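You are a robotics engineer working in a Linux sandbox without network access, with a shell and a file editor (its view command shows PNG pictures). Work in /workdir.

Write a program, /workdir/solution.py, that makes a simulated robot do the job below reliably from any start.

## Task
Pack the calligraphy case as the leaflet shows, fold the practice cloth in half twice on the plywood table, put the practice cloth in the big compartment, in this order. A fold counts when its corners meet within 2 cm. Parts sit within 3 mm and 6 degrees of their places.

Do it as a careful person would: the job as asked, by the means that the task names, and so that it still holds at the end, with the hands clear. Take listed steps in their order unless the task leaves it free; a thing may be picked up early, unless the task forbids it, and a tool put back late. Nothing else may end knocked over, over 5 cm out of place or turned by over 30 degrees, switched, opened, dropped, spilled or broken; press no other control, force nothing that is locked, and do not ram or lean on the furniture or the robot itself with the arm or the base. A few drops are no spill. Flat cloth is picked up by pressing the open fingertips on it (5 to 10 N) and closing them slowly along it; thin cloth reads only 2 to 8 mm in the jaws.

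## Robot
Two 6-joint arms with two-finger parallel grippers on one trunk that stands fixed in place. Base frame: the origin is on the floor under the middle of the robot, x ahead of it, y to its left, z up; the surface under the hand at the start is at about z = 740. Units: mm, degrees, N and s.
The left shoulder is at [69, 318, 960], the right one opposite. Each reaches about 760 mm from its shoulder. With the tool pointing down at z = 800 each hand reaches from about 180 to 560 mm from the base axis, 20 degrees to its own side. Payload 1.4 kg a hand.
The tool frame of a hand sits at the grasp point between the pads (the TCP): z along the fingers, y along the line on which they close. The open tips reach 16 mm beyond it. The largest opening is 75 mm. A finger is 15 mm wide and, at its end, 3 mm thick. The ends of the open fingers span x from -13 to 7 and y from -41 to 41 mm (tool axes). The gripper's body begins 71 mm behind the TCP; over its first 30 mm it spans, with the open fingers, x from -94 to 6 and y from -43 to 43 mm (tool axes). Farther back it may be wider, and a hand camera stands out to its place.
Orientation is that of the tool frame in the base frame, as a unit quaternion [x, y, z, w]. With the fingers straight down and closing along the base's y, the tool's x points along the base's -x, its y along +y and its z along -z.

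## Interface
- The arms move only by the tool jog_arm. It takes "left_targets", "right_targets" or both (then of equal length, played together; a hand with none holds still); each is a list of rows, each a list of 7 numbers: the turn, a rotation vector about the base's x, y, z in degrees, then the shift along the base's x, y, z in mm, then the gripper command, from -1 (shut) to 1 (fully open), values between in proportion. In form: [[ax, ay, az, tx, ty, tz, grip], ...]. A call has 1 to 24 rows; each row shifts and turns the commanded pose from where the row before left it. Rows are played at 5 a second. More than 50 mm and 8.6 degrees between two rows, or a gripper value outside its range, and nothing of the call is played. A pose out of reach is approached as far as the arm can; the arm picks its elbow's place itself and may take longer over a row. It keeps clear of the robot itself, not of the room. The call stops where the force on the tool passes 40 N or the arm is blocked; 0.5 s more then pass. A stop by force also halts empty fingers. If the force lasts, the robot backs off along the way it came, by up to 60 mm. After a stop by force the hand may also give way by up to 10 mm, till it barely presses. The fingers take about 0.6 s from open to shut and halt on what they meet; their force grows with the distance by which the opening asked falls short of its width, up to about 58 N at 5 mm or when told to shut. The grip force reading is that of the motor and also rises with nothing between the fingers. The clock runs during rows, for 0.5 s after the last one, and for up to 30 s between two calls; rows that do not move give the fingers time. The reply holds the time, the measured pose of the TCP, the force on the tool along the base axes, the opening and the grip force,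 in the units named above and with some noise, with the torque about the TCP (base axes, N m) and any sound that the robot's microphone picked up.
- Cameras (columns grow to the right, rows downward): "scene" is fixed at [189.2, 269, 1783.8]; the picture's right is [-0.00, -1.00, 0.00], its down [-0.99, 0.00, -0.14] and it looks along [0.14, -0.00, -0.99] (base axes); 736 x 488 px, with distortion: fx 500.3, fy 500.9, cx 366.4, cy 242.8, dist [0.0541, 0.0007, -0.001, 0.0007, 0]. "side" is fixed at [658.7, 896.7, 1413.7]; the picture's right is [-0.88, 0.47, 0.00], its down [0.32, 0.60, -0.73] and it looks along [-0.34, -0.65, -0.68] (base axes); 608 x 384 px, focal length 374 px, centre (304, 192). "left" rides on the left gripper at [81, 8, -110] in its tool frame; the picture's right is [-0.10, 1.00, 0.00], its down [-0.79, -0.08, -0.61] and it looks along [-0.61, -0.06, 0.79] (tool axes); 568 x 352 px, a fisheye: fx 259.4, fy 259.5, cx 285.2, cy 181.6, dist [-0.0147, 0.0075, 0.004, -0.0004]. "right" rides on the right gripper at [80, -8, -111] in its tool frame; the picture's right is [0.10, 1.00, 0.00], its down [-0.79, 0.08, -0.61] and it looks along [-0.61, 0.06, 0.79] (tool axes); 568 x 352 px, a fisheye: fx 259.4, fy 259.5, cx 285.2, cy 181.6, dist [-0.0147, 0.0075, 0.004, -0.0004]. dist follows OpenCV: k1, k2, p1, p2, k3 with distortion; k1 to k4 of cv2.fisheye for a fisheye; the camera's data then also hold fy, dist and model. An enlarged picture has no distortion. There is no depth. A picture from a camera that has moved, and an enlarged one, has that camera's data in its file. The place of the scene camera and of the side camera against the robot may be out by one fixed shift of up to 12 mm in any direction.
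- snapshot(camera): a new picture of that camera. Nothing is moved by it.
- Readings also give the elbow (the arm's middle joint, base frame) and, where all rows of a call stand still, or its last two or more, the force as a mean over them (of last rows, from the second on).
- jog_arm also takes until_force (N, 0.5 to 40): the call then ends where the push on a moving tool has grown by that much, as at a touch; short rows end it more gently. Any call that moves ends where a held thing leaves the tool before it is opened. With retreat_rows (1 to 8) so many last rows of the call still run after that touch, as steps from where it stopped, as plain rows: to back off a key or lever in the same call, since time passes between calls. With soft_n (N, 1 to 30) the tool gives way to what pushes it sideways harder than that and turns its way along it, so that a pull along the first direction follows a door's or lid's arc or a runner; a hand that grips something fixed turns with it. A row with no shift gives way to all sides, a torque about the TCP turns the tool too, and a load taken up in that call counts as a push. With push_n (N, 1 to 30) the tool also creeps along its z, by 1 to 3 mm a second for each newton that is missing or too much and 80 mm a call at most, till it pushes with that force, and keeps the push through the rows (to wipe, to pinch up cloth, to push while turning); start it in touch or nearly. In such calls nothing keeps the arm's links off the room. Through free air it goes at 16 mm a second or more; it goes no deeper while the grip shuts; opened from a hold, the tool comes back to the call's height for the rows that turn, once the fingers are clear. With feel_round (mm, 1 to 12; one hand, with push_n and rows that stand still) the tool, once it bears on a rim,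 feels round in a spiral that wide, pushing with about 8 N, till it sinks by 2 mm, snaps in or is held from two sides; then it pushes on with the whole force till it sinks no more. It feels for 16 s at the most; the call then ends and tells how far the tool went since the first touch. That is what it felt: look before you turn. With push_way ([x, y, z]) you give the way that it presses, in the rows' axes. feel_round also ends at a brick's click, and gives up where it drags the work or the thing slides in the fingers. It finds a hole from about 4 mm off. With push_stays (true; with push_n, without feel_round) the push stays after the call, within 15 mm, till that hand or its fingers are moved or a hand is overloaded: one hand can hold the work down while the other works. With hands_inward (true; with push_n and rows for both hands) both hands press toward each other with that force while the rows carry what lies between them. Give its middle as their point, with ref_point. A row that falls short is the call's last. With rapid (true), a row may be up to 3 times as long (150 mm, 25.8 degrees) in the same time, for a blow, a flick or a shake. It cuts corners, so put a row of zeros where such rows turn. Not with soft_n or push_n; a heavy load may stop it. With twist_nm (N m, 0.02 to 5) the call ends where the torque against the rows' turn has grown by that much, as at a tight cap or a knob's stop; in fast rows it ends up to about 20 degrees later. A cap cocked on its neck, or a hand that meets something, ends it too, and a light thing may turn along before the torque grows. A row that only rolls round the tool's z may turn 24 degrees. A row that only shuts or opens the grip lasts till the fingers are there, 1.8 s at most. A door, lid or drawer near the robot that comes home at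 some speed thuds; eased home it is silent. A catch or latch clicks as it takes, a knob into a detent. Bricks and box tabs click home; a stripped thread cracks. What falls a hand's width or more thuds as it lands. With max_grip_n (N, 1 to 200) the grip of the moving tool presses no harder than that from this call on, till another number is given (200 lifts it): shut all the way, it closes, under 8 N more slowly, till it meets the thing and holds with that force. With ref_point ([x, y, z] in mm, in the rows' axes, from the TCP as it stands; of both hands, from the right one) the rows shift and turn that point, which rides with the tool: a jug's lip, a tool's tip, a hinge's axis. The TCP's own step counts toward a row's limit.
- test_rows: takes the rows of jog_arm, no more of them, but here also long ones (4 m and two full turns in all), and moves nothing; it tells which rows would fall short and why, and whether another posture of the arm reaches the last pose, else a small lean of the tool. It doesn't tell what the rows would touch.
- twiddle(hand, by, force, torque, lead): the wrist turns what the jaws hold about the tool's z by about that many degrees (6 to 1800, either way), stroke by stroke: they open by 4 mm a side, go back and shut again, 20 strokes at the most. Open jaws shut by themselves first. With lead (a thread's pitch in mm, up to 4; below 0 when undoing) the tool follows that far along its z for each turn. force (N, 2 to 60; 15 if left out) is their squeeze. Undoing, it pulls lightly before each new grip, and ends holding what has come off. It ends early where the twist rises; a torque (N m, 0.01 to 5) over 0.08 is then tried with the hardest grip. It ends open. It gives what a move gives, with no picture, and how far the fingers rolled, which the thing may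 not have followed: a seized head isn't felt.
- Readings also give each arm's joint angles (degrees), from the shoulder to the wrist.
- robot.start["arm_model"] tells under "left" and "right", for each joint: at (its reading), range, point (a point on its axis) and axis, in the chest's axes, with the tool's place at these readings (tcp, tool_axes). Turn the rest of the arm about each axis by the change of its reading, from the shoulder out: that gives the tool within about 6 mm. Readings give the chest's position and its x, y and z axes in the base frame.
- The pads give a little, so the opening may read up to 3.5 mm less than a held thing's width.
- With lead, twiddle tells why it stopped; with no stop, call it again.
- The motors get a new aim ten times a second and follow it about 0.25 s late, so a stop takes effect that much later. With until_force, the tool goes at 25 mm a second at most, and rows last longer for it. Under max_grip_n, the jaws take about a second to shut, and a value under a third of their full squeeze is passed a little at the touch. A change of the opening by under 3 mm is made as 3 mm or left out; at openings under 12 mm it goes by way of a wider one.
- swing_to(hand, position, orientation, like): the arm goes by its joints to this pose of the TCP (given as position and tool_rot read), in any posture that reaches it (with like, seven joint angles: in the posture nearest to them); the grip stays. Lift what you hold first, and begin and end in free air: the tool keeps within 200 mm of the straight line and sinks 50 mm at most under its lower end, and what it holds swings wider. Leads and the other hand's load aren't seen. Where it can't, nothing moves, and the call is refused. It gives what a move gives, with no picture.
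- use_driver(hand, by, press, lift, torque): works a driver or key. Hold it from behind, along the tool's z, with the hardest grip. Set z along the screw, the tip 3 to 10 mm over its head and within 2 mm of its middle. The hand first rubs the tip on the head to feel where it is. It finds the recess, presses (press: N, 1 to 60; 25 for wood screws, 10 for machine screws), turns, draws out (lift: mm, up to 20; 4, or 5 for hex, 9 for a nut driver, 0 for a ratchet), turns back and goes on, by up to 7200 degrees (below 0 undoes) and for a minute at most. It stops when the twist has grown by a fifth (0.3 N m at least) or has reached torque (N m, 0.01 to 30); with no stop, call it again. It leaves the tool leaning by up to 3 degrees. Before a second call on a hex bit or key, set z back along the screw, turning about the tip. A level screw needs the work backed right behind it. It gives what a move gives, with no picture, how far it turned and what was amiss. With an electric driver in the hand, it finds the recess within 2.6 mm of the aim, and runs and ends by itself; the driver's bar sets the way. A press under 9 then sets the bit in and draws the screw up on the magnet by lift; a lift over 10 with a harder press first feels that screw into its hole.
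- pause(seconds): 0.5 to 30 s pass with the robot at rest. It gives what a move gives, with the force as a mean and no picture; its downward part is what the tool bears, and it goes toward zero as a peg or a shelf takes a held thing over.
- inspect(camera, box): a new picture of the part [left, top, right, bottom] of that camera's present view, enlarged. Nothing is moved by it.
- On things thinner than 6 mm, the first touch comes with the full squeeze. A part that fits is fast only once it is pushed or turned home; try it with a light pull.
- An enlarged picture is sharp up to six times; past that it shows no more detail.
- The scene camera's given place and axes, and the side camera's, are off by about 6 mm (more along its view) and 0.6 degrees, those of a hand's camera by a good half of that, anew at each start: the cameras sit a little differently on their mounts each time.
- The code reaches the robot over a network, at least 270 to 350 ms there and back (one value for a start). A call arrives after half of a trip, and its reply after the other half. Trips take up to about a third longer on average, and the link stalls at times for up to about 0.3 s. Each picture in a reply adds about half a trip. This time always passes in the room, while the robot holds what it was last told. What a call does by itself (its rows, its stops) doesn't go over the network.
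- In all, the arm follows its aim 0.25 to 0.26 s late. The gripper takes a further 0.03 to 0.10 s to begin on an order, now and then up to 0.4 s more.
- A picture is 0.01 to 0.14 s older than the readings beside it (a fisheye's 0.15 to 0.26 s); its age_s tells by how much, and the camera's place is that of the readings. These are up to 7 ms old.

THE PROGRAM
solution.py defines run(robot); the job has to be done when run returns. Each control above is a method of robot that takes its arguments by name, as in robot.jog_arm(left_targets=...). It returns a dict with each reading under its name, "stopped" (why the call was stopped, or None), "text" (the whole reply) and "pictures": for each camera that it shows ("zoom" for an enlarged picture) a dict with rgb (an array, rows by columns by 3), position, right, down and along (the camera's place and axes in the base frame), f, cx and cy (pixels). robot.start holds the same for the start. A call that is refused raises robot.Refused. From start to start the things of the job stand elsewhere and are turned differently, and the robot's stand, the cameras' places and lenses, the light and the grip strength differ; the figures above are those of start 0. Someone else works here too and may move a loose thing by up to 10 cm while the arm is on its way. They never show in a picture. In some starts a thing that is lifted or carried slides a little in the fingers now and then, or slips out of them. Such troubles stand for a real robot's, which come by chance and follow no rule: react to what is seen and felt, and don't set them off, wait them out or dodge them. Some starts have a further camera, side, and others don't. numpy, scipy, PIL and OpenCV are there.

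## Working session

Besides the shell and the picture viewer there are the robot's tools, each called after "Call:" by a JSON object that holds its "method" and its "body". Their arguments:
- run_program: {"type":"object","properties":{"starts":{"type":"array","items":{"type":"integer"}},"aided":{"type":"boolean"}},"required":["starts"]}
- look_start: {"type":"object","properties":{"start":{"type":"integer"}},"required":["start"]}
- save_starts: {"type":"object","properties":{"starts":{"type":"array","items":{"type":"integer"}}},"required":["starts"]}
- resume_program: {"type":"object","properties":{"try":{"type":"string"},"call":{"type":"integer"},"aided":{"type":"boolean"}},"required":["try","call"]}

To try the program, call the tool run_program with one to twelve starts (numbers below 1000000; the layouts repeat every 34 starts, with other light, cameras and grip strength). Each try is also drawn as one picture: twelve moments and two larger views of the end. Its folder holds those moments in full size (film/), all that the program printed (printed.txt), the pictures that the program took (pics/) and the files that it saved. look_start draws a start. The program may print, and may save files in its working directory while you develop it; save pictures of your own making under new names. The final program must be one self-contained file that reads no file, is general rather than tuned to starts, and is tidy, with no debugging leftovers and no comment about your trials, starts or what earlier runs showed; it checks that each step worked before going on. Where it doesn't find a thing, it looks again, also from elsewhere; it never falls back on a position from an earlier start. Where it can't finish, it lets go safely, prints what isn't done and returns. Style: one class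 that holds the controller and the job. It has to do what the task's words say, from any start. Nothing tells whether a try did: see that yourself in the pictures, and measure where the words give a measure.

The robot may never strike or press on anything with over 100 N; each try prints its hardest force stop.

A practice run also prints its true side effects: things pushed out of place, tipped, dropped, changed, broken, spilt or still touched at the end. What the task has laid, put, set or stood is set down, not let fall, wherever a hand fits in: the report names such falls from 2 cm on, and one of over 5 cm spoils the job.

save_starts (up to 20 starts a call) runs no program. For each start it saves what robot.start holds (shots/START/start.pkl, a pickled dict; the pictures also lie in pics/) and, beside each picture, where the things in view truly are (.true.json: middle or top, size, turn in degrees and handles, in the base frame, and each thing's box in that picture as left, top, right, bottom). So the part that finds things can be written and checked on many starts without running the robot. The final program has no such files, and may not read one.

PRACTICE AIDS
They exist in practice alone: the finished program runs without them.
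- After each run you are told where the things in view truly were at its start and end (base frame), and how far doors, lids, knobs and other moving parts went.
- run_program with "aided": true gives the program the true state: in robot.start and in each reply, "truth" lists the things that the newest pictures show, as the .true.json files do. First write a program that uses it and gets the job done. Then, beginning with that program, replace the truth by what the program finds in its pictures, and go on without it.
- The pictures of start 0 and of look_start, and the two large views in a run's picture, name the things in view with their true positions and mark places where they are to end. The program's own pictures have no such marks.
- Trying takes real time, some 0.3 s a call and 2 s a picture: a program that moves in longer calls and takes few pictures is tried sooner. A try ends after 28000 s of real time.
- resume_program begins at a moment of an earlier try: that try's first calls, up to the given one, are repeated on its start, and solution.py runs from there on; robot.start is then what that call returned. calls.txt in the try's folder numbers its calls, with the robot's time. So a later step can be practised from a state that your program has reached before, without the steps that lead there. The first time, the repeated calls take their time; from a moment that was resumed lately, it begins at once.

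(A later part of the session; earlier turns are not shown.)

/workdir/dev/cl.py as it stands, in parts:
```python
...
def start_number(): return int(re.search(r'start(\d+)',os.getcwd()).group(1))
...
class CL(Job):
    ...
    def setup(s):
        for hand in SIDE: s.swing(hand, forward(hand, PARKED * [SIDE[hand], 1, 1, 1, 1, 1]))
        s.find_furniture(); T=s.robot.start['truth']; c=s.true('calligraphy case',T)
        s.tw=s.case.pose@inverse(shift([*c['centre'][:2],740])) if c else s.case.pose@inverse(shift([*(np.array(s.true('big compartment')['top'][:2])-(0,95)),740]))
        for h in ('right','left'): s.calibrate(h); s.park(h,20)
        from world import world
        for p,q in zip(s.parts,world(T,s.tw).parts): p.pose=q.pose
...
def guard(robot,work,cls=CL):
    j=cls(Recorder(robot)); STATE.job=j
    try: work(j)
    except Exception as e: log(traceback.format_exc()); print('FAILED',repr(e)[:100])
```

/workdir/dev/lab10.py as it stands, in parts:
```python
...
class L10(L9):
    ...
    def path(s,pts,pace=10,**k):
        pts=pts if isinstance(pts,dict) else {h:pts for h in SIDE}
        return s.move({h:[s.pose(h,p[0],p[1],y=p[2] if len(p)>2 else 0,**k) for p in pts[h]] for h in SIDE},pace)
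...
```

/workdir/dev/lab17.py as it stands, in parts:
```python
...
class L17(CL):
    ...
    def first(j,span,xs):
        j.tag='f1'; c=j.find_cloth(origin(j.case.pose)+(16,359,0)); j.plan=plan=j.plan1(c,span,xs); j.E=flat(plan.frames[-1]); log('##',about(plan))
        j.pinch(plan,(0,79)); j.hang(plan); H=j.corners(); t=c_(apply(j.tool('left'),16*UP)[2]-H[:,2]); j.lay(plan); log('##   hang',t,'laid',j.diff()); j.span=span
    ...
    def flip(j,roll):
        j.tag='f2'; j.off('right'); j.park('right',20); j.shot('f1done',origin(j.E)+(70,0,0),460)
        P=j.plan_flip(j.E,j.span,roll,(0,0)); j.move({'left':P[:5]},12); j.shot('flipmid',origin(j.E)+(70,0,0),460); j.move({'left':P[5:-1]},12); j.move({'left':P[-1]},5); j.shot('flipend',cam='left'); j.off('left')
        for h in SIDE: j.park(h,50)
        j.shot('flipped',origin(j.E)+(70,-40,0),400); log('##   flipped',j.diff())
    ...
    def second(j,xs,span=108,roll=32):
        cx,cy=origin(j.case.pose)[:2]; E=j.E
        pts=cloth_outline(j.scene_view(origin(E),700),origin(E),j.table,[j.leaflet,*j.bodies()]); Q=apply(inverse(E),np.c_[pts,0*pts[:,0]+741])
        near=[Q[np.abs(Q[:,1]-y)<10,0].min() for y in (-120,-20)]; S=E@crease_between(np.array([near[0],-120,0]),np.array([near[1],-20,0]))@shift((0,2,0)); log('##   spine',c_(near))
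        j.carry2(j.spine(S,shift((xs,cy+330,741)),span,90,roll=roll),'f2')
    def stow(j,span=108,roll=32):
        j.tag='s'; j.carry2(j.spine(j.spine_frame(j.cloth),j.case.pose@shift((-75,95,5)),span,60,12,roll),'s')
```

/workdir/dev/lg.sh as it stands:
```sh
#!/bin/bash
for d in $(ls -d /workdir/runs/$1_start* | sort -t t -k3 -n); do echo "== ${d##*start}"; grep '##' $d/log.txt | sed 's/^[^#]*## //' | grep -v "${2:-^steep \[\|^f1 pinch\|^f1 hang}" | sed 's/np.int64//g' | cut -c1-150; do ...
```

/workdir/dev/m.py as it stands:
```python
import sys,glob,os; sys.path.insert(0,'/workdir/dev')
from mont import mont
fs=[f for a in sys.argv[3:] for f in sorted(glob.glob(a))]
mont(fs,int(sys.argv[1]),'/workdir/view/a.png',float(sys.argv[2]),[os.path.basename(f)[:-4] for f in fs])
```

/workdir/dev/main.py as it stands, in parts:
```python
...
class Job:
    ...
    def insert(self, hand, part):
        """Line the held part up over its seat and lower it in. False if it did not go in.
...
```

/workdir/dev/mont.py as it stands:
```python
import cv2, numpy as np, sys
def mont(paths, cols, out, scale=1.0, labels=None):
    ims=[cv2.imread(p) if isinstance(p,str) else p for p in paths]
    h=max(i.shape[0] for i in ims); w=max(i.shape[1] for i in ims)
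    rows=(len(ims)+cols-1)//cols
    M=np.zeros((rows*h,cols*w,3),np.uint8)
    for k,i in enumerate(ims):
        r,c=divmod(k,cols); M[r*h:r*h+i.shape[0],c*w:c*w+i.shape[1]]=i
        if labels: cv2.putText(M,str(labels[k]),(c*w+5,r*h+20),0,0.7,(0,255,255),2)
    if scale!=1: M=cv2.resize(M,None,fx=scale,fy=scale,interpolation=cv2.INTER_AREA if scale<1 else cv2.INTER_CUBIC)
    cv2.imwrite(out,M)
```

```bash
cd /workdir; cat src/40_control.py
```

```text
class Job:
    """The controller of the robot and the job that it does."""

    def __init__(self, robot):
        self.robot = robot
        self.random = np.random.default_rng(0)
        self.arms = {hand: self.new_arm(hand) for hand in SIDE}
        self.overhead = Record(pose=camera_pose(robot.start['pictures']['scene']))
        self.whites = {}
        self.case, self.board, self.rails, self.leaflet = (
            Record(shape=shape, pose=None) for shape in (CASE, BOARD, RAILS, LEAFLET))
        self.trunk = Record(shape=TRUNK, pose=np.eye(4))
        self.table = None
        self.parts = make_parts()

    # ---------------------------------------------------------------------------------------- arms

    def new_arm(self, hand):
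        start = self.robot.start
        pose = self.read_pose(start, hand)
        mount = inverse(pose) @ camera_pose(start['pictures'][hand])
        return Record(command=pose, q=backward(hand, pose), slack=np.zeros(6), grip=1.0,
                      gap=start[hand + '_finger_gap'], errors=ERROR_MEAN.copy(),
                      doubt=np.diag(ERROR_SPREAD ** 2), leads=LEADS.copy(), given_mount=mount,
                      mount=mount, held=None, hold=None, astray=False)

    @staticmethod
    def read_pose(reply, hand):
        T = shift(reply[hand + '_position'])
        T[:3, :3] = Rotation.from_quat(reply[hand + '_tool_rot']).as_matrix()
        return T

    def links(self, hand, errors=None):
        """The true angles of an arm's links."""
        arm = self.arms[hand]
        errors = arm.errors if errors is None else errors
        return arm.q + joint_errors(hand, arm.q, errors) + errors[LASH] * arm.slack

    def tool(self, hand):
        return true_pose(hand, self.links(hand), self.arms[hand].errors)

    def readings_for(self, hand, links):
        errors = self.arms[hand].errors
        return links - joint_errors(hand, links - joint_errors(hand, links, errors), errors)

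    def reach_margin(self, hand, T):
        """Degrees left to the nearest joint limit at these tool poses; negative out of reach."""
        errors = self.arms[hand].errors
        q = true_links(hand, T, errors) - errors[OFFSET]
        return np.nan_to_num(np.minimum(q - JOINT_LOW, JOINT_HIGH - q).min(-1), nan=-90.0)

    def note(self, reply):
        """Take over the readings of a reply. The local calibration fades with the way gone."""
        for hand, arm in self.arms.items():
            q = backward(hand, self.read_pose(reply, hand))
            gone = q - arm.q
            arm.q, arm.gap = q, reply[hand + '_finger_gap']
            kept = np.ones(36)
            kept[LOCAL] = np.exp(-norm(gone) / 50 - min(norm(gone), 1) / 12)
            arm.errors = arm.errors * kept
            arm.doubt = arm.doubt * np.outer(kept, kept) + np.diag((1 - kept ** 2) * ERROR_SPREAD ** 2)
        return reply

    def swing(self, hand, T):
        """Go through free air to a pose as it is read; this also fixes the commanded pose."""
        arm = self.arms[hand]
        before = arm.q
        self.note(self.robot.swing_to(hand=hand, position=origin(T).tolist(),
                                      orientation=Rotation.from_matrix(T[:3, :3]).as_quat().tolist()))
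        arm.command, arm.astray = T, False
        arm.slack = np.clip(arm.slack + (arm.q - before) / 0.25, -1, 1)

    @staticmethod
    def rows(start, poses, grip):
        before = np.concatenate([start[None], poses[:-1]])
        return np.c_[untwist(poses @ inverse(before))[:, :3], origin(poses) - origin(before),
                     np.broadcast_to(grip, len(poses))]

    def send(self, commands, grips=None, **options):
        """Play commanded poses, a row each, for one hand or both. False if they fell short.

        A stop makes the measured poses the commanded ones, for both arms.
        """
        rows = {hand: self.rows(self.arms[hand].command, poses, (grips or {}).get(hand, self.arms[hand].grip))
                for hand, poses in commands.items()}
        count = len(next(iter(commands.values())))
        for part in np.array_split(np.arange(count), -(-count // 24)):
            reply = self.note(self.robot.jog_arm(
                **{hand + '_targets': rows[hand][part].tolist() for hand in rows}, **options))
            short = 'out of reach' in reply['text']
            for hand, arm in self.arms.items():
                if hand in rows:
                    arm.command, arm.grip = commands[hand][part[-1]], float(rows[hand][part[-1], 6])
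                    arm.astray |= short or 'push_n' in options
                if reply['stopped'] or short and hand in rows:
                    arm.command = forward(hand, arm.q)
            if reply['stopped'] or short:
                return False
        return True

    def allowed(self, hand, T):
        """Whether the robot would let the tool go to a pose; it keeps well clear of its own body."""
        arm = self.arms[hand]
        aim = self.readings_for(hand, true_links(hand, shift((-4, 0, 0)) @ T, arm.errors))
        if np.isnan(aim).any():
            return True
        poses = forward(hand, np.linspace(backward(hand, arm.command), aim, 7)[1:])
        reply = self.robot.test_rows(**{hand + '_targets': self.rows(arm.command, poses, arm.grip).tolist()})
        return "robot's body" not in reply['text']

    def move(self, paths, pace=30.0, grips=None, learn=False):
        """Take one hand or both through true tool poses, by at most pace mm a row.

        Each joint's command leads it by its friction and by what the load makes it sag, so that it
        arrives where it should. Slow moves through free air can teach the leads.
        """
        ways, counts = {}, 1
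        for hand, path in paths.items():
            way = true_links(hand, np.reshape(path, (-1, 4, 4)), self.arms[hand].errors)
            if self.reach_margin(hand, np.reshape(path, (-1, 4, 4))).min() < -2.5:
                raise RuntimeError(f'a pose is out of the {hand} arm\'s reach')
            ways[hand] = way = np.vstack([self.links(hand), way])
            poses = forward(hand, way)
            steps = untwist(inverse(poses[:-1]) @ poses[1:])
            need = np.max([norm(steps[:, 3:]), 5 * norm(steps[:, :3]),
                           4 * np.abs(np.diff(way, axis=0)).max(1)], 0)
            counts = np.maximum(counts, np.ceil(need / pace).astype(int))
        aims = {}
        for hand, way in ways.items():
            arm = self.arms[hand]
            links = np.vstack([np.linspace(a, b, n + 1)[1:] for a, b, n in zip(way, way[1:], counts)])
            sense, offsets = np.zeros(6), []
            for leg in np.diff(way, axis=0):
                sense = np.where(np.abs(leg) > 0.04, np.sign(leg), sense)
                arm.slack = np.where(sense == 0, arm.slack, sense)
                lead = (arm.leads[0] * (1 - sense) + arm.leads[1] * (1 + sense)) / 2
                offsets.append(lead - arm.errors[LASH] * arm.slack)
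            aim = self.readings_for(hand, links) + np.repeat(offsets, counts, 0)
            if arm.held:
                torque = arm.held.mass * 9.81 * levers(hand, links, origin(arm.hold)) / 1000
                aim += np.degrees(torque / STIFFNESS)
            aim = np.clip(aim, JOINT_LOW + 0.3, JOINT_HIGH - 0.3)
            aims[hand] = np.vstack([backward(hand, arm.command), aim, aim[-1]])
        done = self.send(self.within_row_limits(aims), grips)
        for hand, way in ways.items():
            leg, short = way[-1] - way[-2], np.clip(way[-1] - self.links(hand), -0.6, 0.6)
            if done and learn:
                leads = self.arms[hand].leads + 0.35 * short * np.array([leg < -0.3, leg > 0.3])
                self.arms[hand].leads = LEADS * np.clip(leads / LEADS, 0.5, 1.7)
        return done

    @staticmethod
    def within_row_limits(aims):
        """Commanded poses along joint angles, with every step that is too long for a row halved."""
        while True:
            poses = {hand: forward(hand, q) for hand, q in aims.items()}
            steps = np.array([untwist(inverse(T[:-1]) @ T[1:]) for T in poses.values()])
            long = np.flatnonzero(((norm(steps[..., :3]) > 8.4) | (norm(steps[..., 3:]) > 49)).any(0))
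            if not len(long):
                return {hand: T[1:] for hand, T in poses.items()}
            aims = {hand: np.insert(q, long + 1, (q[long] + q[long + 1]) / 2, 0)
                    for hand, q in aims.items()}

    def set_gap(self, hand, gap, rows=1, **options):
        """Open or shut the fingers to a gap, over so many rows, with the arm at rest."""
        arm = self.arms[hand]
        grips = np.linspace(arm.grip, np.clip(gap / 37.5 - 1, -1, 1), rows + 1)[1:]
        return self.send({hand: np.repeat(arm.command[None], rows, 0)}, {hand: grips}, **options)

    def bodies(self, but=None):
        """The things whose places are known."""
        things = [self.case, self.board, self.rails, *self.parts]
        return [thing for thing in things if thing.pose is not None and thing is not but]

    def obstacles(self, but=None):
        return widened(height_field([*self.bodies(but), self.leaflet, self.trunk]), 2)

    def raised(self, hand, T, height):
        """The pose that much higher, and tilted or drawn inward where the arm needs that."""
        bearing = turn(Z, heading(origin(T) - shoulder(hand)))
        lean, inward = grid(np.arange(-30, 61, 2), (0, 0.3, 0.6))
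        poses = (shift(origin(T)) @ bearing @ shift(height * np.c_[-inward, 0 * lean, 1 + 0 * lean])
                 @ turn(Y, -lean) @ inverse(bearing) @ shift(-origin(T)) @ T)
        cost = np.abs(lean) + 60 * inward - 100 * np.minimum(self.reach_margin(hand, poses), 2.5)
        return poses[cost.argmin()]

    def route(self, hand, T):
        """The lowest and straightest way to a pose that keeps the hand and its load clear."""
        arm, here = self.arms[hand], self.tool(hand)
        field = self.obstacles(arm.held)
        points = hand_points(arm.gap, 75 - arm.gap)[0]
        if arm.held:
            points = np.vstack([points, apply(arm.hold, arm.held.skin[:300])])
        best = (-np.inf, None)
        for rise, inward in sorted(zip(*grid(np.arange(0, 200, 10), (0, 50, 100, 150))), key=sum):
            level = min(here[2, 3], T[2, 3]) + rise
            path = [self.raised(hand, E, level - E[2, 3]) if level > E[2, 3] else E for E in (here, T)]
            if inward:
                middle = true_pose(hand, true_links(hand, np.array(path), arm.errors).mean(0), arm.errors)
                path.insert(1, shift(inward * unit((shoulder(hand) - origin(middle)) * (1, 1, 0))) @ middle)
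            if self.reach_margin(hand, np.array(path)).min() > -2:
                links = true_links(hand, np.array(path), arm.errors)
                way = np.linspace(links[:-1], links[1:], 24).reshape(-1, 6)
                room = headroom(field, apply(true_pose(hand, way, arm.errors), points)).min()
                if room > best[0] + 3 or room > 16:
                    best = room, path
                if room > 16:
                    break
        return [*(best[1] or []), T]

    def travel(self, hand, T, gap=None):
        """Go to a pose through free air. If the command has gone astray, fix it on arrival."""
        arm = self.arms[hand]
        grips = None if gap is None else {hand: min(gap / 37.5 - 1, 1)}
        done = self.move({hand: self.route(hand, T)}, 24 if arm.held else 36, grips)
        if done and (arm.astray or norm(origin(self.tool(hand) - T)) > 9):
            with suppress(self.robot.Refused):
                self.swing(hand, forward(hand, arm.q))
        return done

    def park(self, hand, bearing=PARKED[0]):
        """Take an arm out of the way, to its own side."""
        q = np.r_[SIDE[hand] * bearing, PARKED[1:]]
        arm = self.arms[hand]
        if np.abs(arm.q - q)[1:4].max() > 8 or SIDE[hand] * arm.q[0] < bearing - 8:
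            self.travel(hand, true_pose(hand, q, arm.errors))

    # ------------------------------------------------------------------------------------- cameras

    def white(self, camera, picture):
        if camera not in self.whites:
            self.whites[camera] = white_point(picture['rgb'])
        return self.whites[camera]

    def scene_view(self, centre=None, width=None):
        """A picture from above: all of it, or enlarged so that it spans width mm about a point."""
        if centre is None:
            picture = self.robot.snapshot(camera='scene')['pictures']['scene']
            return make_view(picture, self.overhead, white=self.white('scene', picture))
        lens = self.robot.start['pictures']['scene']
        size = np.array(lens['rgb'].shape[1::-1], float)
        seen = apply(inverse(self.overhead.pose), centre)
        box = size * np.clip(width * lens['f'] / seen[2] / size[0], 1 / 6, 1)
        corner = np.clip(pixels(lens, seen) - box / 2, 0, size - box)
        reply = self.robot.inspect(camera='scene', box=np.r_[corner, corner + box].astype(int).tolist())
        picture = reply['pictures']['zoom']
        given = inverse(camera_pose(lens)) @ camera_pose(picture)
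        return make_view(picture, self.overhead, given, self.whites['scene'])

    def hand_view(self, hand):
        """A picture from a hand at rest, on a carrier that stands for the tool."""
        arm = self.arms[hand]
        for _ in range(4):
            picture = self.robot.snapshot(camera=hand)['pictures'][hand]
            pose = camera_pose(picture) @ inverse(arm.given_mount)
            crept = norm(origin(pose) - origin(forward(hand, arm.q)))
            arm.q = backward(hand, pose)
            if crept < 1.0:
                break
        return make_view(picture, Record(pose=self.tool(hand)), arm.mount, self.white(hand, picture),
                         [gripper_blocker(arm.gap)])

    def tool_doubt(self, hand):
        """How the tool's pose varies with the arm's errors, and the covariance that results."""
        arm = self.arms[hand]
        back = inverse(self.tool(hand))
        varied = [true_pose(hand, self.links(hand, e), e) for e in arm.errors + 0.01 * np.eye(36)]
        slope = untwist(back @ np.array(varied)).T / 0.01
        return slope, slope @ arm.doubt @ slope.T + np.diag([0.02] * 3 + [0.05] * 3) ** 2

    def localise(self, hand, view, landmarks, others=()):
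        """Find the tool's pose from the landmarks in its picture and calibrate the arm with it."""
        arm, tool = self.arms[hand], view.carrier
        slope, doubt = self.tool_doubt(hand)
        expected, best = tool.pose, None
        spread = np.sqrt(np.diag(doubt))
        blur = view.picture['f'] * (np.radians(spread[:3].max()) + spread[3:].max() / 250)
        span = float(np.clip(2 * blur, 4, 30))
        for attempt in range(16 if span > 10 else 4):
            scatter = self.random.multivariate_normal(np.zeros(6), doubt) * min(attempt, 2) * 0.6
            tool.pose = expected @ twist(scatter)
            if span > 10 or attempt:
                u, v = np.degrees(best_slide(view, landmarks, max(span, 10), others) / view.picture['f'])
                tool.pose = tool.pose @ view.mount @ twist([v, -u, 0, 0, 0, 0]) @ inverse(view.mount)
            reaches = [r for r in (10, 7, 5) if r < span or attempt] + [4, 3, 2]
            fit = align([view], landmarks, [unknown(tool, doubt, expected)], reaches, others, 6)
            fit.met, fit.pose = fit.share @ fit.count / max(fit.count.sum(), 1), tool.pose
            if best is None or fit.met > best.met:
                best = fit
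            if best.met > 0.75:
                break
        found = best.met > 0.6 and best.count.sum() > 40
        if found:
            gain = arm.doubt @ slope.T
            weight = best.information @ np.linalg.inv(np.eye(6) + doubt @ best.information)
            arm.errors = arm.errors + gain @ np.linalg.solve(doubt, untwist(inverse(expected) @ best.pose))
            left = arm.doubt - gain @ weight @ gain.T
            arm.doubt = (left + left.T) / 2
        tool.pose = self.tool(hand)
        return found

    def find_mount(self, hand, picture):
        """Fit the camera's place on the hand to the outline of the fingers."""
        arm = self.arms[hand]
        fingers = Record(shape=finger_outline(arm.gap), pose=np.eye(4))
        camera = Record(pose=None)
        view, best = make_view(picture, camera), (0, arm.mount)
        for depth in (0, 3, -3):
            camera.pose = arm.given_mount @ lift(depth)
            slide = best_slide(view, [fingers], 16, spacing=3) * 115 / picture['f']
            camera.pose = camera.pose @ shift([*-slide, 0])
            prior = unknown(camera, [0.3] * 3 + [3] * 3, arm.given_mount)
            fit = align([view], [fingers], [prior], [6, 4, 3, 2, 2], spacing=2)
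            best = max(best, (fit.share[0], camera.pose), key=lambda pair: pair[0])
        arm.mount = best[1]
        return best[0]

    # --------------------------------------------------------------------------- case, board, arms

    def find_furniture(self):
        """Locate the case and the board; their known sizes also set the scene camera right."""
        flat = [1e-3, 1e-3, 3, 20, 20, 1e-3]
        given = self.overhead.pose
        for _ in range(3):
            whole = self.scene_view()
            self.case.pose = find_slab(whole, 240, 366, 24, lambda rgb: tints(rgb)[..., 0])
            self.board.pose = find_slab(whole, 330, 240, BOARD_TOP, lambda rgb: tints(rgb) @ (-1, 1, 0))
            bodies = [self.case, self.board]
            unknowns = [unknown(body, flat) for body in bodies]
            unknowns.append(unknown(self.overhead, [0.5, 0.5, 0.4, 4, 4, 8], given))
            align([whole], bodies, unknowns, [4, 3, 2, 2], spacing=3)
            views = [self.scene_view(origin(body.pose), 600) for body in bodies]
            fit = align(views, bodies, unknowns, [4, 3, 2, 2], spacing=3)
            if fit.share.min() > 0.55:
                self.rails.pose = self.board.pose
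                self.leaflet.pose = find_leaflet(whole, self.case)
                self.table = find_table(whole, bodies)
                return whole
        raise RuntimeError('the case or the parts board was not found')

    def landmarks(self):
        return [self.case, self.board]

    def gaze(self, hand, target, height, swivel=0.0, tilt=10.0):
        """A tool pose at a height over the table, with the camera looking toward the target."""
        yaw = heading(target - shoulder(hand))
        for back in range(0, 400, 20):
            place = apply(turn(Z, yaw), (-back, 0, 0)) + (*target[:2], TABLE + height)
            T = hand_pose(place, yaw + swivel, tilt)
            if self.reach_margin(hand, T) > 4:
                break
        return T

    def calibrate(self, hand):
        """Show the case to an arm's camera from several poses, then the board to the left one."""
        side, case, board = SIDE[hand], self.case.pose, self.board.pose
        stops = [(apply(case, (-40, 60 * side, 0)), 190, 0, 10),
                 (apply(case, (-60, 40 + 90 * side, 0)), 140, 40 * side, 25),
                 (apply(case, (-30, 70 + 130 * side, 0)), 130, -30 * side, 0)]
        if hand == 'left':
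            stops += [(apply(board, (-30, -60, 0)), 190, 0, 10), (apply(board, (0, 0, 0)), 160, 40, 25)]
        found = 0
        for number, stop in enumerate(stops):
            self.swing(hand, self.gaze(hand, *stop))
            self.note(self.robot.pause(seconds=1.0))
            view = self.hand_view(hand)
            if not number:
                self.find_mount(hand, view.picture)
                view.mount = self.arms[hand].mount
            found += self.localise(hand, view, self.landmarks(), self.bodies())
        if found < 2:
            raise RuntimeError(f'the {hand} camera does not recognise the case')
```

```bash
cd /workdir; cat > solution.py <<'E'
import sys; sys.path.insert(0,'/workdir/dev')
from lab17 import *
def work(j):
    j.setup(); n=start_number()//34%8
    j.first(220,340); j.flip((32,46,60,46)[n%4]); j.second(360); j.stow()
def run(robot): guard(robot,work,L17)
E
python -c "import solution" && echo ok
```

```text
ok
```

Call:
{"method": "run_program", "body": {"starts": [3,37,71,105,139,173], "aided": true}}

```text
start 3: the program ran to its end; ended at 318 s after 154 calls; force stops 2, the hardest at 40 N; side effects: none; picture: runs/039_start3/film.png
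truly, at the start (base frame, mm): beige writing brush middle [413.0, 528.0, 764.0], turned -90.0 degrees; brass paperweight middle [498.0, 610.0, 749.0], turned -85.0 degrees; brown writing brush middle [413.0, 488.0, 764.0], turned -90.0 degrees; brass paperweight middle [529.0, 567.0, 758.0], turned -81.0 degrees; ink stone middle [238.0, 375.0, 758.0], turned -5.0 degrees; black ink bottle middle [486.0, 443.0, 782.0], turned -90.0 degrees; stone seal middle [558.0, 520.0, 777.0], turned 13.0 degrees; seal paste pot middle [512.0, 383.0, 760.0], turned 121.0 degrees; ink stone cover middle [408.0, 405.0, 757.0], turned -90.0 degrees; paste pot cover middle [548.0, 467.0, 763.0], turned -90.0 degrees; practice cloth middle [414.0, 170.0, 741.0], its own corners [[240.0, 314.0, 741.0], [237.0, 40.0, 741.0], [580.0, 32.0, 741.0], [583.0, 305.0, 741.0]], 100% lying open; plywood table top [598.0, 155.0, 740.0], turned 90.0 degrees; big compartment top [398.0, -95.0, 744.0], turned -90.0 degrees; calligraphy case middle [398.0, -190.0, 753.0], turned -90.0 degrees; calligraphy parts board middle [413.0, 475.0, 750.0], turned -90.0 degrees
truly, at the end (base frame, mm): beige writing brush middle [413.0, 528.0, 764.0], turned -90.0 degrees; brass paperweight middle [498.0, 610.0, 749.0], turned -85.0 degrees; brown writing brush middle [413.0, 488.0, 764.0], turned -90.0 degrees; brass paperweight middle [529.0, 567.0, 758.0], turned -81.0 degrees; ink stone middle [238.0, 375.0, 758.0], turned -5.0 degrees; black ink bottle middle [486.0, 443.0, 782.0], turned -90.0 degrees; stone seal middle [558.0, 520.0, 777.0], turned 13.0 degrees; seal paste pot middle [512.0, 383.0, 760.0], turned 121.0 degrees; ink stone cover middle [408.0, 405.0, 757.0], turned -90.0 degrees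; paste pot cover middle [548.0, 467.0, 763.0], turned -90.0 degrees; practice cloth middle [407.0, -82.0, 750.0], its own corners [[506.0, -118.0, 745.0], [504.0, -130.0, 745.0], [476.0, -163.0, 745.0], [494.0, -116.0, 747.0]], 29% lying open; plywood table top [598.0, 155.0, 740.0], turned 90.0 degrees; big compartment top [398.0, -95.0, 744.0], turned -90.0 degrees; letter rail middle [371.0, -602.0, 759.0], turned -90.0 degrees; blue letter tile middle [438.0, -539.0, 780.0], turned -90.0 degrees; orange letter tile middle [438.0, -581.0, 780.0], turned -90.0 degrees

start 37: the program ran to its end; ended at 327 s after 148 calls; force stops 1, the hardest at 40 N; side effects: none; picture: runs/039_start37/film.png
truly, at the start (base frame, mm): beige writing brush middle [413.0, 528.0, 764.0], turned -90.0 degrees; brass paperweight middle [498.0, 610.0, 749.0], turned -85.0 degrees; brown writing brush middle [413.0, 488.0, 764.0], turned -90.0 degrees; brass paperweight middle [529.0, 567.0, 758.0], turned -81.0 degrees; ink stone middle [238.0, 375.0, 758.0], turned -5.0 degrees; black ink bottle middle [486.0, 443.0, 782.0], turned -90.0 degrees; stone seal middle [558.0, 520.0, 777.0], turned 13.0 degrees; seal paste pot middle [512.0, 383.0, 760.0], turned 121.0 degrees; ink stone cover middle [408.0, 405.0, 757.0], turned -90.0 degrees; paste pot cover middle [548.0, 467.0, 763.0], turned -90.0 degrees; practice cloth middle [414.0, 170.0, 741.0], its own corners [[240.0, 314.0, 741.0], [237.0, 40.0, 741.0], [580.0, 32.0, 741.0], [583.0, 305.0, 741.0]], 100% lying open; plywood table top [598.0, 155.0, 740.0], turned 90.0 degrees; big compartment top [398.0, -95.0, 744.0], turned -90.0 degrees; calligraphy parts board middle [413.0, 475.0, 750.0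], turned -90.0 degrees; calligraphy case middle [398.0, -190.0, 753.0], turned -90.0 degrees
truly, at the end (base frame, mm): beige writing brush middle [413.0, 528.0, 764.0], turned -90.0 degrees; brass paperweight middle [498.0, 610.0, 749.0], turned -85.0 degrees; brown writing brush middle [413.0, 488.0, 764.0], turned -90.0 degrees; brass paperweight middle [529.0, 567.0, 758.0], turned -81.0 degrees; ink stone middle [238.0, 375.0, 758.0], turned -5.0 degrees; black ink bottle middle [486.0, 443.0, 782.0], turned -90.0 degrees; stone seal middle [558.0, 520.0, 777.0], turned 13.0 degrees; seal paste pot middle [512.0, 383.0, 760.0], turned 121.0 degrees; ink stone cover middle [408.0, 405.0, 757.0], turned -90.0 degrees; paste pot cover middle [548.0, 467.0, 763.0], turned -90.0 degrees; practice cloth middle [404.0, -80.0, 752.0], its own corners [[487.0, -138.0, 747.0], [510.0, -107.0, 745.0], [493.0, -144.0, 745.0], [476.0, -139.0, 747.0]], 28% lying open; plywood table top [598.0, 155.0, 740.0], turned 90.0 degrees; big compartment top [398.0, -95.0, 744.0], turned -90.0 degrees; letter rail middle [371.0, -602.0, 759.0], turned -90.0 degrees; blue letter tile middle [438.0, -539.0, 780.0], turned -90.0 degrees; orange letter tile middle [438.0, -581.0, 780.0], turned -90.0 degrees

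start 71: the program ran to its end; ended at 338 s after 151 calls; force stops 1, the hardest at 40 N; side effects: none; picture: runs/039_start71/film.png
truly, at the start (base frame, mm): beige writing brush middle [413.0, 528.0, 764.0], turned -90.0 degrees; brass paperweight middle [498.0, 610.0, 749.0], turned -85.0 degrees; brown writing brush middle [413.0, 488.0, 764.0], turned -90.0 degrees; brass paperweight middle [529.0, 567.0, 758.0], turned -81.0 degrees; ink stone middle [238.0, 375.0, 758.0], turned -5.0 degrees; black ink bottle middle [486.0, 443.0, 782.0], turned -90.0 degrees; stone seal middle [558.0, 520.0, 777.0], turned 13.0 degrees; seal paste pot middle [512.0, 383.0, 760.0], turned 121.0 degrees; ink stone cover middle [408.0, 405.0, 757.0], turned -90.0 degrees; paste pot cover middle [548.0, 467.0, 763.0], turned -90.0 degrees; practice cloth middle [414.0, 169.0, 741.0], its own corners [[240.0, 314.0, 741.0], [237.0, 40.0, 741.0], [580.0, 32.0, 741.0], [583.0, 305.0, 741.0]], 100% lying open; plywood table top [598.0, 155.0, 740.0], turned 90.0 degrees; big compartment top [398.0, -95.0, 744.0], turned -90.0 degrees; calligraphy parts board middle [413.0, 475.0, 750.0], turned -90.0 degrees; calligraphy case middle [398.0, -190.0, 753.0], turned -90.0 degrees
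truly, at the end (base frame, mm): beige writing brush middle [413.0, 528.0, 764.0], turned -90.0 degrees; brass paperweight middle [498.0, 610.0, 749.0], turned -85.0 degrees; brown writing brush middle [413.0, 488.0, 764.0], turned -90.0 degrees; brass paperweight middle [529.0, 567.0, 758.0], turned -81.0 degrees; ink stone middle [238.0, 375.0, 758.0], turned -5.0 degrees; black ink bottle middle [486.0, 443.0, 782.0], turned -90.0 degrees; stone seal middle [558.0, 520.0, 777.0], turned 13.0 degrees; seal paste pot middle [512.0, 383.0, 760.0], turned 121.0 degrees; ink stone cover middle [408.0, 405.0, 757.0], turned -90.0 degrees; paste pot cover middle [548.0, 467.0, 763.0], turned -90.0 degrees; practice cloth middle [408.0, -56.0, 760.0], its own corners [[491.0, -155.0, 746.0], [429.0, -1.0, 741.0], [466.0, 21.0, 741.0], [483.0, -142.0, 745.0]], 31% lying open; plywood table top [598.0, 155.0, 740.0], turned 90.0 degrees; big compartment top [398.0, -95.0, 744.0], turned -90.0 degrees; letter rail middle [371.0, -602.0, 759.0], turned -90.0 degrees; blue letter tile middle [438.0, -539.0, 780.0], turned -90.0 degrees; orange letter tile middle [438.0, -581.0, 780.0], turned -90.0 degrees

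start 105: the program ran to its end; ended at 331 s after 148 calls; force stops 0; side effects: none; picture: runs/039_start105/film.png
truly, at the start (base frame, mm): beige writing brush middle [413.0, 528.0, 764.0], turned -90.0 degrees; brass paperweight middle [498.0, 610.0, 749.0], turned -85.0 degrees; brown writing brush middle [413.0, 488.0, 764.0], turned -90.0 degrees; brass paperweight middle [529.0, 567.0, 758.0], turned -81.0 degrees; ink stone middle [238.0, 375.0, 758.0], turned -5.0 degrees; black ink bottle middle [486.0, 443.0, 782.0], turned -90.0 degrees; stone seal middle [558.0, 520.0, 777.0], turned 13.0 degrees; seal paste pot middle [512.0, 383.0, 760.0], turned 121.0 degrees; ink stone cover middle [408.0, 405.0, 757.0], turned -90.0 degrees; paste pot cover middle [548.0, 467.0, 763.0], turned -90.0 degrees; practice cloth middle [414.0, 169.0, 741.0], its own corners [[240.0, 314.0, 741.0], [237.0, 40.0, 741.0], [580.0, 32.0, 741.0], [583.0, 305.0, 741.0]], 100% lying open; plywood table top [598.0, 155.0, 740.0], turned 90.0 degrees; big compartment top [398.0, -95.0, 744.0], turned -90.0 degrees; calligraphy parts board middle [413.0, 475.0, 750.0], turned -90.0 degrees; calligraphy case middle [398.0, -190.0, 753.0], turned -90.0 degrees
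truly, at the end (base frame, mm): beige writing brush middle [413.0, 528.0, 764.0], turned -90.0 degrees; brass paperweight middle [498.0, 610.0, 749.0], turned -85.0 degrees; brown writing brush middle [413.0, 488.0, 764.0], turned -90.0 degrees; brass paperweight middle [529.0, 567.0, 758.0], turned -81.0 degrees; ink stone middle [238.0, 375.0, 758.0], turned -5.0 degrees; black ink bottle middle [486.0, 443.0, 782.0], turned -90.0 degrees; stone seal middle [558.0, 520.0, 777.0], turned 13.0 degrees; seal paste pot middle [512.0, 383.0, 760.0], turned 121.0 degrees; ink stone cover middle [408.0, 405.0, 757.0], turned -90.0 degrees; paste pot cover middle [548.0, 467.0, 763.0], turned -90.0 degrees; practice cloth middle [451.0, -90.0, 756.0], its own corners [[451.0, -252.0, 764.0], [554.0, -42.0, 741.0], [558.0, 1.0, 741.0], [457.0, -233.0, 763.0]], 49% lying open; plywood table top [598.0, 155.0, 740.0], turned 90.0 degrees; big compartment top [398.0, -95.0, 744.0], turned -90.0 degrees; letter rail middle [371.0, -602.0, 759.0], turned -90.0 degrees; blue letter tile middle [438.0, -539.0, 780.0], turned -90.0 degrees; orange letter tile middle [438.0, -581.0, 780.0], turned -90.0 degrees

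start 139: the program ran to its end; ended at 338 s after 149 calls; force stops 0; side effects: none; picture: runs/039_start139/film.png
truly, at the start (base frame, mm): beige writing brush middle [413.0, 528.0, 764.0], turned -90.0 degrees; brass paperweight middle [498.0, 610.0, 749.0], turned -85.0 degrees; brown writing brush middle [413.0, 488.0, 764.0], turned -90.0 degrees; brass paperweight middle [529.0, 567.0, 758.0], turned -81.0 degrees; ink stone middle [238.0, 375.0, 758.0], turned -5.0 degrees; black ink bottle middle [486.0, 443.0, 782.0], turned -90.0 degrees; stone seal middle [558.0, 520.0, 777.0], turned 13.0 degrees; seal paste pot middle [512.0, 383.0, 760.0], turned 121.0 degrees; ink stone cover middle [408.0, 405.0, 757.0], turned -90.0 degrees; paste pot cover middle [548.0, 467.0, 763.0], turned -90.0 degrees; practice cloth middle [414.0, 169.0, 741.0], its own corners [[240.0, 314.0, 741.0], [237.0, 40.0, 741.0], [580.0, 32.0, 741.0], [583.0, 305.0, 741.0]], 100% lying open; plywood table top [598.0, 155.0, 740.0], turned 90.0 degrees; big compartment top [398.0, -95.0, 744.0], turned -90.0 degrees; calligraphy parts board middle [413.0, 475.0, 750.0], turned -90.0 degrees; calligraphy case middle [398.0, -190.0, 753.0], turned -90.0 degrees
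truly, at the end (base frame, mm): beige writing brush middle [413.0, 528.0, 764.0], turned -90.0 degrees; brass paperweight middle [498.0, 610.0, 749.0], turned -85.0 degrees; brown writing brush middle [413.0, 488.0, 764.0], turned -90.0 degrees; brass paperweight middle [529.0, 567.0, 758.0], turned -81.0 degrees; ink stone middle [238.0, 375.0, 758.0], turned -5.0 degrees; black ink bottle middle [486.0, 443.0, 782.0], turned -90.0 degrees; stone seal middle [558.0, 520.0, 777.0], turned 13.0 degrees; seal paste pot middle [512.0, 383.0, 760.0], turned 121.0 degrees; ink stone cover middle [408.0, 405.0, 757.0], turned -90.0 degrees; paste pot cover middle [548.0, 467.0, 763.0], turned -90.0 degrees; practice cloth middle [401.0, -77.0, 756.0], its own corners [[480.0, -143.0, 745.0], [505.0, -28.0, 745.0], [462.0, -92.0, 745.0], [472.0, -145.0, 745.0]], 28% lying open; plywood table top [598.0, 155.0, 740.0], turned 90.0 degrees; big compartment top [398.0, -95.0, 744.0], turned -90.0 degrees; letter rail middle [371.0, -602.0, 759.0], turned -90.0 degrees; blue letter tile middle [438.0, -539.0, 780.0], turned -90.0 degrees; orange letter tile middle [438.0, -581.0, 780.0], turned -90.0 degrees

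start 173: the program ran to its end; ended at 327 s after 152 calls; force stops 0; side effects: none; picture: runs/039_start173/film.png
truly, at the start (base frame, mm): beige writing brush middle [413.0, 528.0, 764.0], turned -90.0 degrees; brass paperweight middle [498.0, 610.0, 749.0], turned -85.0 degrees; brown writing brush middle [413.0, 488.0, 764.0], turned -90.0 degrees; brass paperweight middle [529.0, 567.0, 758.0], turned -81.0 degrees; ink stone middle [238.0, 375.0, 758.0], turned -5.0 degrees; black ink bottle middle [486.0, 443.0, 782.0], turned -90.0 degrees; stone seal middle [558.0, 520.0, 777.0], turned 13.0 degrees; seal paste pot middle [512.0, 383.0, 760.0], turned 121.0 degrees; ink stone cover middle [408.0, 405.0, 757.0], turned -90.0 degrees; paste pot cover middle [548.0, 467.0, 763.0], turned -90.0 degrees; practice cloth middle [414.0, 169.0, 741.0], its own corners [[240.0, 314.0, 741.0], [237.0, 40.0, 741.0], [580.0, 32.0, 741.0], [583.0, 305.0, 741.0]], 100% lying open; plywood table top [598.0, 155.0, 740.0], turned 90.0 degrees; big compartment top [398.0, -95.0, 744.0], turned -90.0 degrees; calligraphy case middle [398.0, -190.0, 753.0], turned -90.0 degrees; calligraphy parts board middle [413.0, 475.0, 750.0], turned -90.0 degrees
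truly, at the end (base frame, mm): beige writing brush middle [413.0, 528.0, 764.0], turned -90.0 degrees; brass paperweight middle [498.0, 610.0, 749.0], turned -85.0 degrees; brown writing brush middle [413.0, 488.0, 764.0], turned -90.0 degrees; brass paperweight middle [529.0, 567.0, 758.0], turned -81.0 degrees; ink stone middle [238.0, 375.0, 758.0], turned -5.0 degrees; black ink bottle middle [486.0, 443.0, 782.0], turned -90.0 degrees; stone seal middle [558.0, 520.0, 777.0], turned 13.0 degrees; seal paste pot middle [512.0, 383.0, 760.0], turned 121.0 degrees; ink stone cover middle [408.0, 405.0, 757.0], turned -90.0 degrees; paste pot cover middle [548.0, 467.0, 763.0], turned -90.0 degrees; practice cloth middle [397.0, -87.0, 751.0], its own corners [[465.0, -175.0, 745.0], [497.0, -125.0, 745.0], [467.0, -160.0, 745.0], [484.0, -130.0, 748.0]], 28% lying open; plywood table top [598.0, 155.0, 740.0], turned 90.0 degrees; big compartment top [398.0, -95.0, 744.0], turned -90.0 degrees; letter rail middle [371.0, -602.0, 759.0], turned -90.0 degrees; blue letter tile middle [438.0, -539.0, 780.0], turned -90.0 degrees; orange letter tile middle [438.0, -581.0, 780.0], turned -90.0 degrees
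```

```bash
cd /workdir; dev/lg.sh 039; for s in 3 37 71 105 139 173; do ls runs/039_start$s/x*{f1done,flipmid,flipped,f2done,sdone}.png; done > /tmp/l.txt; python dev/m.py 5 0.42 $(for s in 3 37 71 105 139 173; do for t in f1done flipmid flipped f2done sdone; do ls runs/039_start$s/x*_$t.png; done; done)
```

```text
== 3
c26 end[340,177]/0 sp[1,1] [10,0,15,0][5,40,20,40][0,25,25,40]
  row x-1.0g24(0.29) x-7.5g32(0.18) [2.2, 2.2]
  hang [160,156,129,147] laid [[-1,17],[21,17]]
  flip [[0,0],[0,0],[0,0],[0,0],[0,0],[0,0],[0,0],[0,0],[0,0],[0,0]]
  flipped [[10,-5],[-27,-36],[-6,-20]] spread 48
  spine [-23,-23]
f2 c125 end[360,143]/0 sp[-1,1] [25,32,45,32][30,41,40,46][35,31,35,41]
  [1.8, 2.9] hang [166,175,142,161] [[3,-8],[0,-38],[-1,-6]] spread 46
  free [[8,-11],[-25,-42],[8,-9]] spread 49 size [181,163]
s c145 end[320,-92]/-0 sp[-1,1] [35,32,35,32][35,46,35,46][40,21,30,26]
  [2.5, 1.7] hang [180,182,150,170] [[2,2],[0,-49],[-7,-14]] spread 59
  free [[12,-2],[-18,-47],[10,-14]] spread 54 size [183,163]
== 37
c24 end[340,185]/0 sp[1,1] [10,0,15,0][5,40,20,40][5,25,20,40]
  row x-2.0g24(0.36) x2.0g23(0.18) [2.2, 2.1]
  hang [160,153,148,145] laid [[5,2],[-3,2]]
  flip [[-10,10],[-5,5],[-5,0],[-5,0],[-5,0],[-5,0],[-5,0],[-5,0],[-5,0],[-5,-5]]
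  flipped [[10,-3],[-2,-21],[-5,-18]] spread 22
  spine [-21,-8]
f2 c121 end[360,151]/0 sp[-1,1] [35,32,35,32][35,46,35,46][40,31,30,41]
  [1.9, 2.4] hang [159,166,164,157] [[5,-3],[5,-19],[1,-16]] spread 21
  free [[5,-5],[3,-20],[2,-17]] spread 20 size [181,143]
s c155 end[330,-84]/0 sp[-1,1] [30,32,40,32][30,46,40,46][40,21,30,26]
  [3.8, 0.0] hang [174,179,174,171] [[13,14],[-42,1],[-49,55]] spread 74
  free [[11,1],[17,-5],[34,32]] spread 47 size [190,151]
== 71
c26 end[340,183]/0 sp[1,1] [10,0,15,0][5,40,20,40][0,25,25,40]
  row x-1.5g23(0.32) x1.5g22(0.20) [2.3, 2.0]
  hang [157,164,158,142] laid [[1,8],[3,5]]
  flip [[-20,10],[-20,5],[-15,0],[-10,0],[-5,0],[-5,0],[-5,0],[-5,0],[-5,-15],[-5,-20]]
  flipped [[7,-13],[-6,-24],[-2,-19]] spread 25
  spine [-23,-16]
f2 c118 end[360,149]/0 sp[-1,1] [35,32,35,32][35,46,35,46][40,36,30,41]
  [0.0, 0.0] hang [180,184,182,181] [[7,-12],[-6,-24],[-2,-19]] spread 25
  free [[4,-14],[-9,-24],[-4,-19]] spread 26 size [180,141]
s c170 end[316,-86]/0 sp[-1,1] [45,32,20,32][40,46,30,46][40,21,30,26]
  [2.0, 2.0] hang [167,196,196,166] [[6,-14],[-30,147],[-27,146]] spread 168
  free [[8,-13],[-17,163],[-54,141]] spread 178 size [172,194]
== 105
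c26 end[340,180]/0 sp[1,1] [10,0,15,0][5,40,20,40][0,25,25,40]
  row x-11.0g33(0.21) x2.5g25(0.14) [2.4, 6.6]
  hang [142,154,147,146] laid [[-10,14],[2,15]]
  flip [[-10,10],[-5,5],[-5,0],[-5,0],[-5,0],[-5,0],[-5,0],[-5,0],[-5,0],[-5,-5]]
  flipped [[-7,-16],[-6,-13],[-2,5]] spread 22
  spine [-25,-11]
f2 c120 end[360,146]/0 sp[-1,1] [35,32,35,32][35,46,35,46][35,31,35,41]
  [2.8, 0.0] hang [177,177,177,170] [[3,-10],[-50,4],[-1,22]] spread 55
  free [[11,-6],[-45,33],[7,96]] spread 102 size [199,167]
s c158 end[329,-90]/1 sp[-1,1] [25,32,45,32][30,41,40,46][40,21,30,26]
  [0.0, 1.8] hang [154,198,198,152] [[3,-10],[13,251],[41,219]] spread 265
  free [[-6,-19],[101,234],[97,191]] spread 276 size [180,277]
== 139
c26 end[340,185]/0 sp[1,1] [10,0,15,0][5,40,20,40][0,25,25,40]
  row x-9.5g32(0.23) x0.0g24(0.15) [4.2, 5.7]
  hang [141,156,148,147] laid [[-7,11],[-2,11]]
  flip [[0,0],[0,0],[0,0],[0,0],[0,0],[0,0],[0,0],[0,0],[0,0],[0,0]]
  flipped [[-7,-20],[-8,-31],[-8,-14]] spread 32
  spine [-24,-12]
f2 c120 end[360,151]/0 sp[-1,1] [35,32,35,32][35,46,35,46][35,31,35,41]
  [3.0, 1.5] hang [177,182,182,171] [[9,6],[-17,-13],[-17,50]] spread 63
  free [[12,5],[2,-18],[-62,57]] spread 99 size [171,166]
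s c154 end[327,-85]/1 sp[-1,1] [30,32,40,32][30,46,40,46][40,21,30,26]
  [3.0, 1.9] hang [163,172,180,159] [[5,0],[-24,19],[17,129]] spread 131
  free [[8,2],[-10,53],[33,117]] spread 122 size [186,155]
== 173
c25 end[340,172]/0 sp[1,1] [10,0,15,0][5,40,20,40][5,25,20,40]
  row x-11.5g35(0.26) x-6.0g34(0.14) [2.4, 2.1]
  hang [144,158,141,149] laid [[-7,21],[15,21]]
  flip [[-10,10],[-5,5],[-5,0],[-5,0],[-5,0],[-5,0],[-5,0],[-5,0],[-5,0],[-5,-5]]
  flipped [[-8,-48],[-17,-41],[0,-19]] spread 49
  spine [-21,-23]
f2 c128 end[360,138]/0 sp[-1,1] [25,32,45,32][30,41,40,46][35,31,35,41]
  [2.1, 3.0] hang [148,177,146,159] [[4,-43],[-1,-32],[0,-1]] spread 51
  free [[-9,-48],[-14,-35],[16,-4]] spread 51 size [179,154]
s c151 end[328,-97]/-0 sp[-1,1] [35,32,35,32][35,46,35,46][40,21,30,26]
  [3.3, 2.4] hang [143,180,153,166] [[9,-50],[-6,-32],[-5,7]] spread 69
  free [[-19,-45],[-17,-30],[13,5]] spread 59 size [181,152]
```

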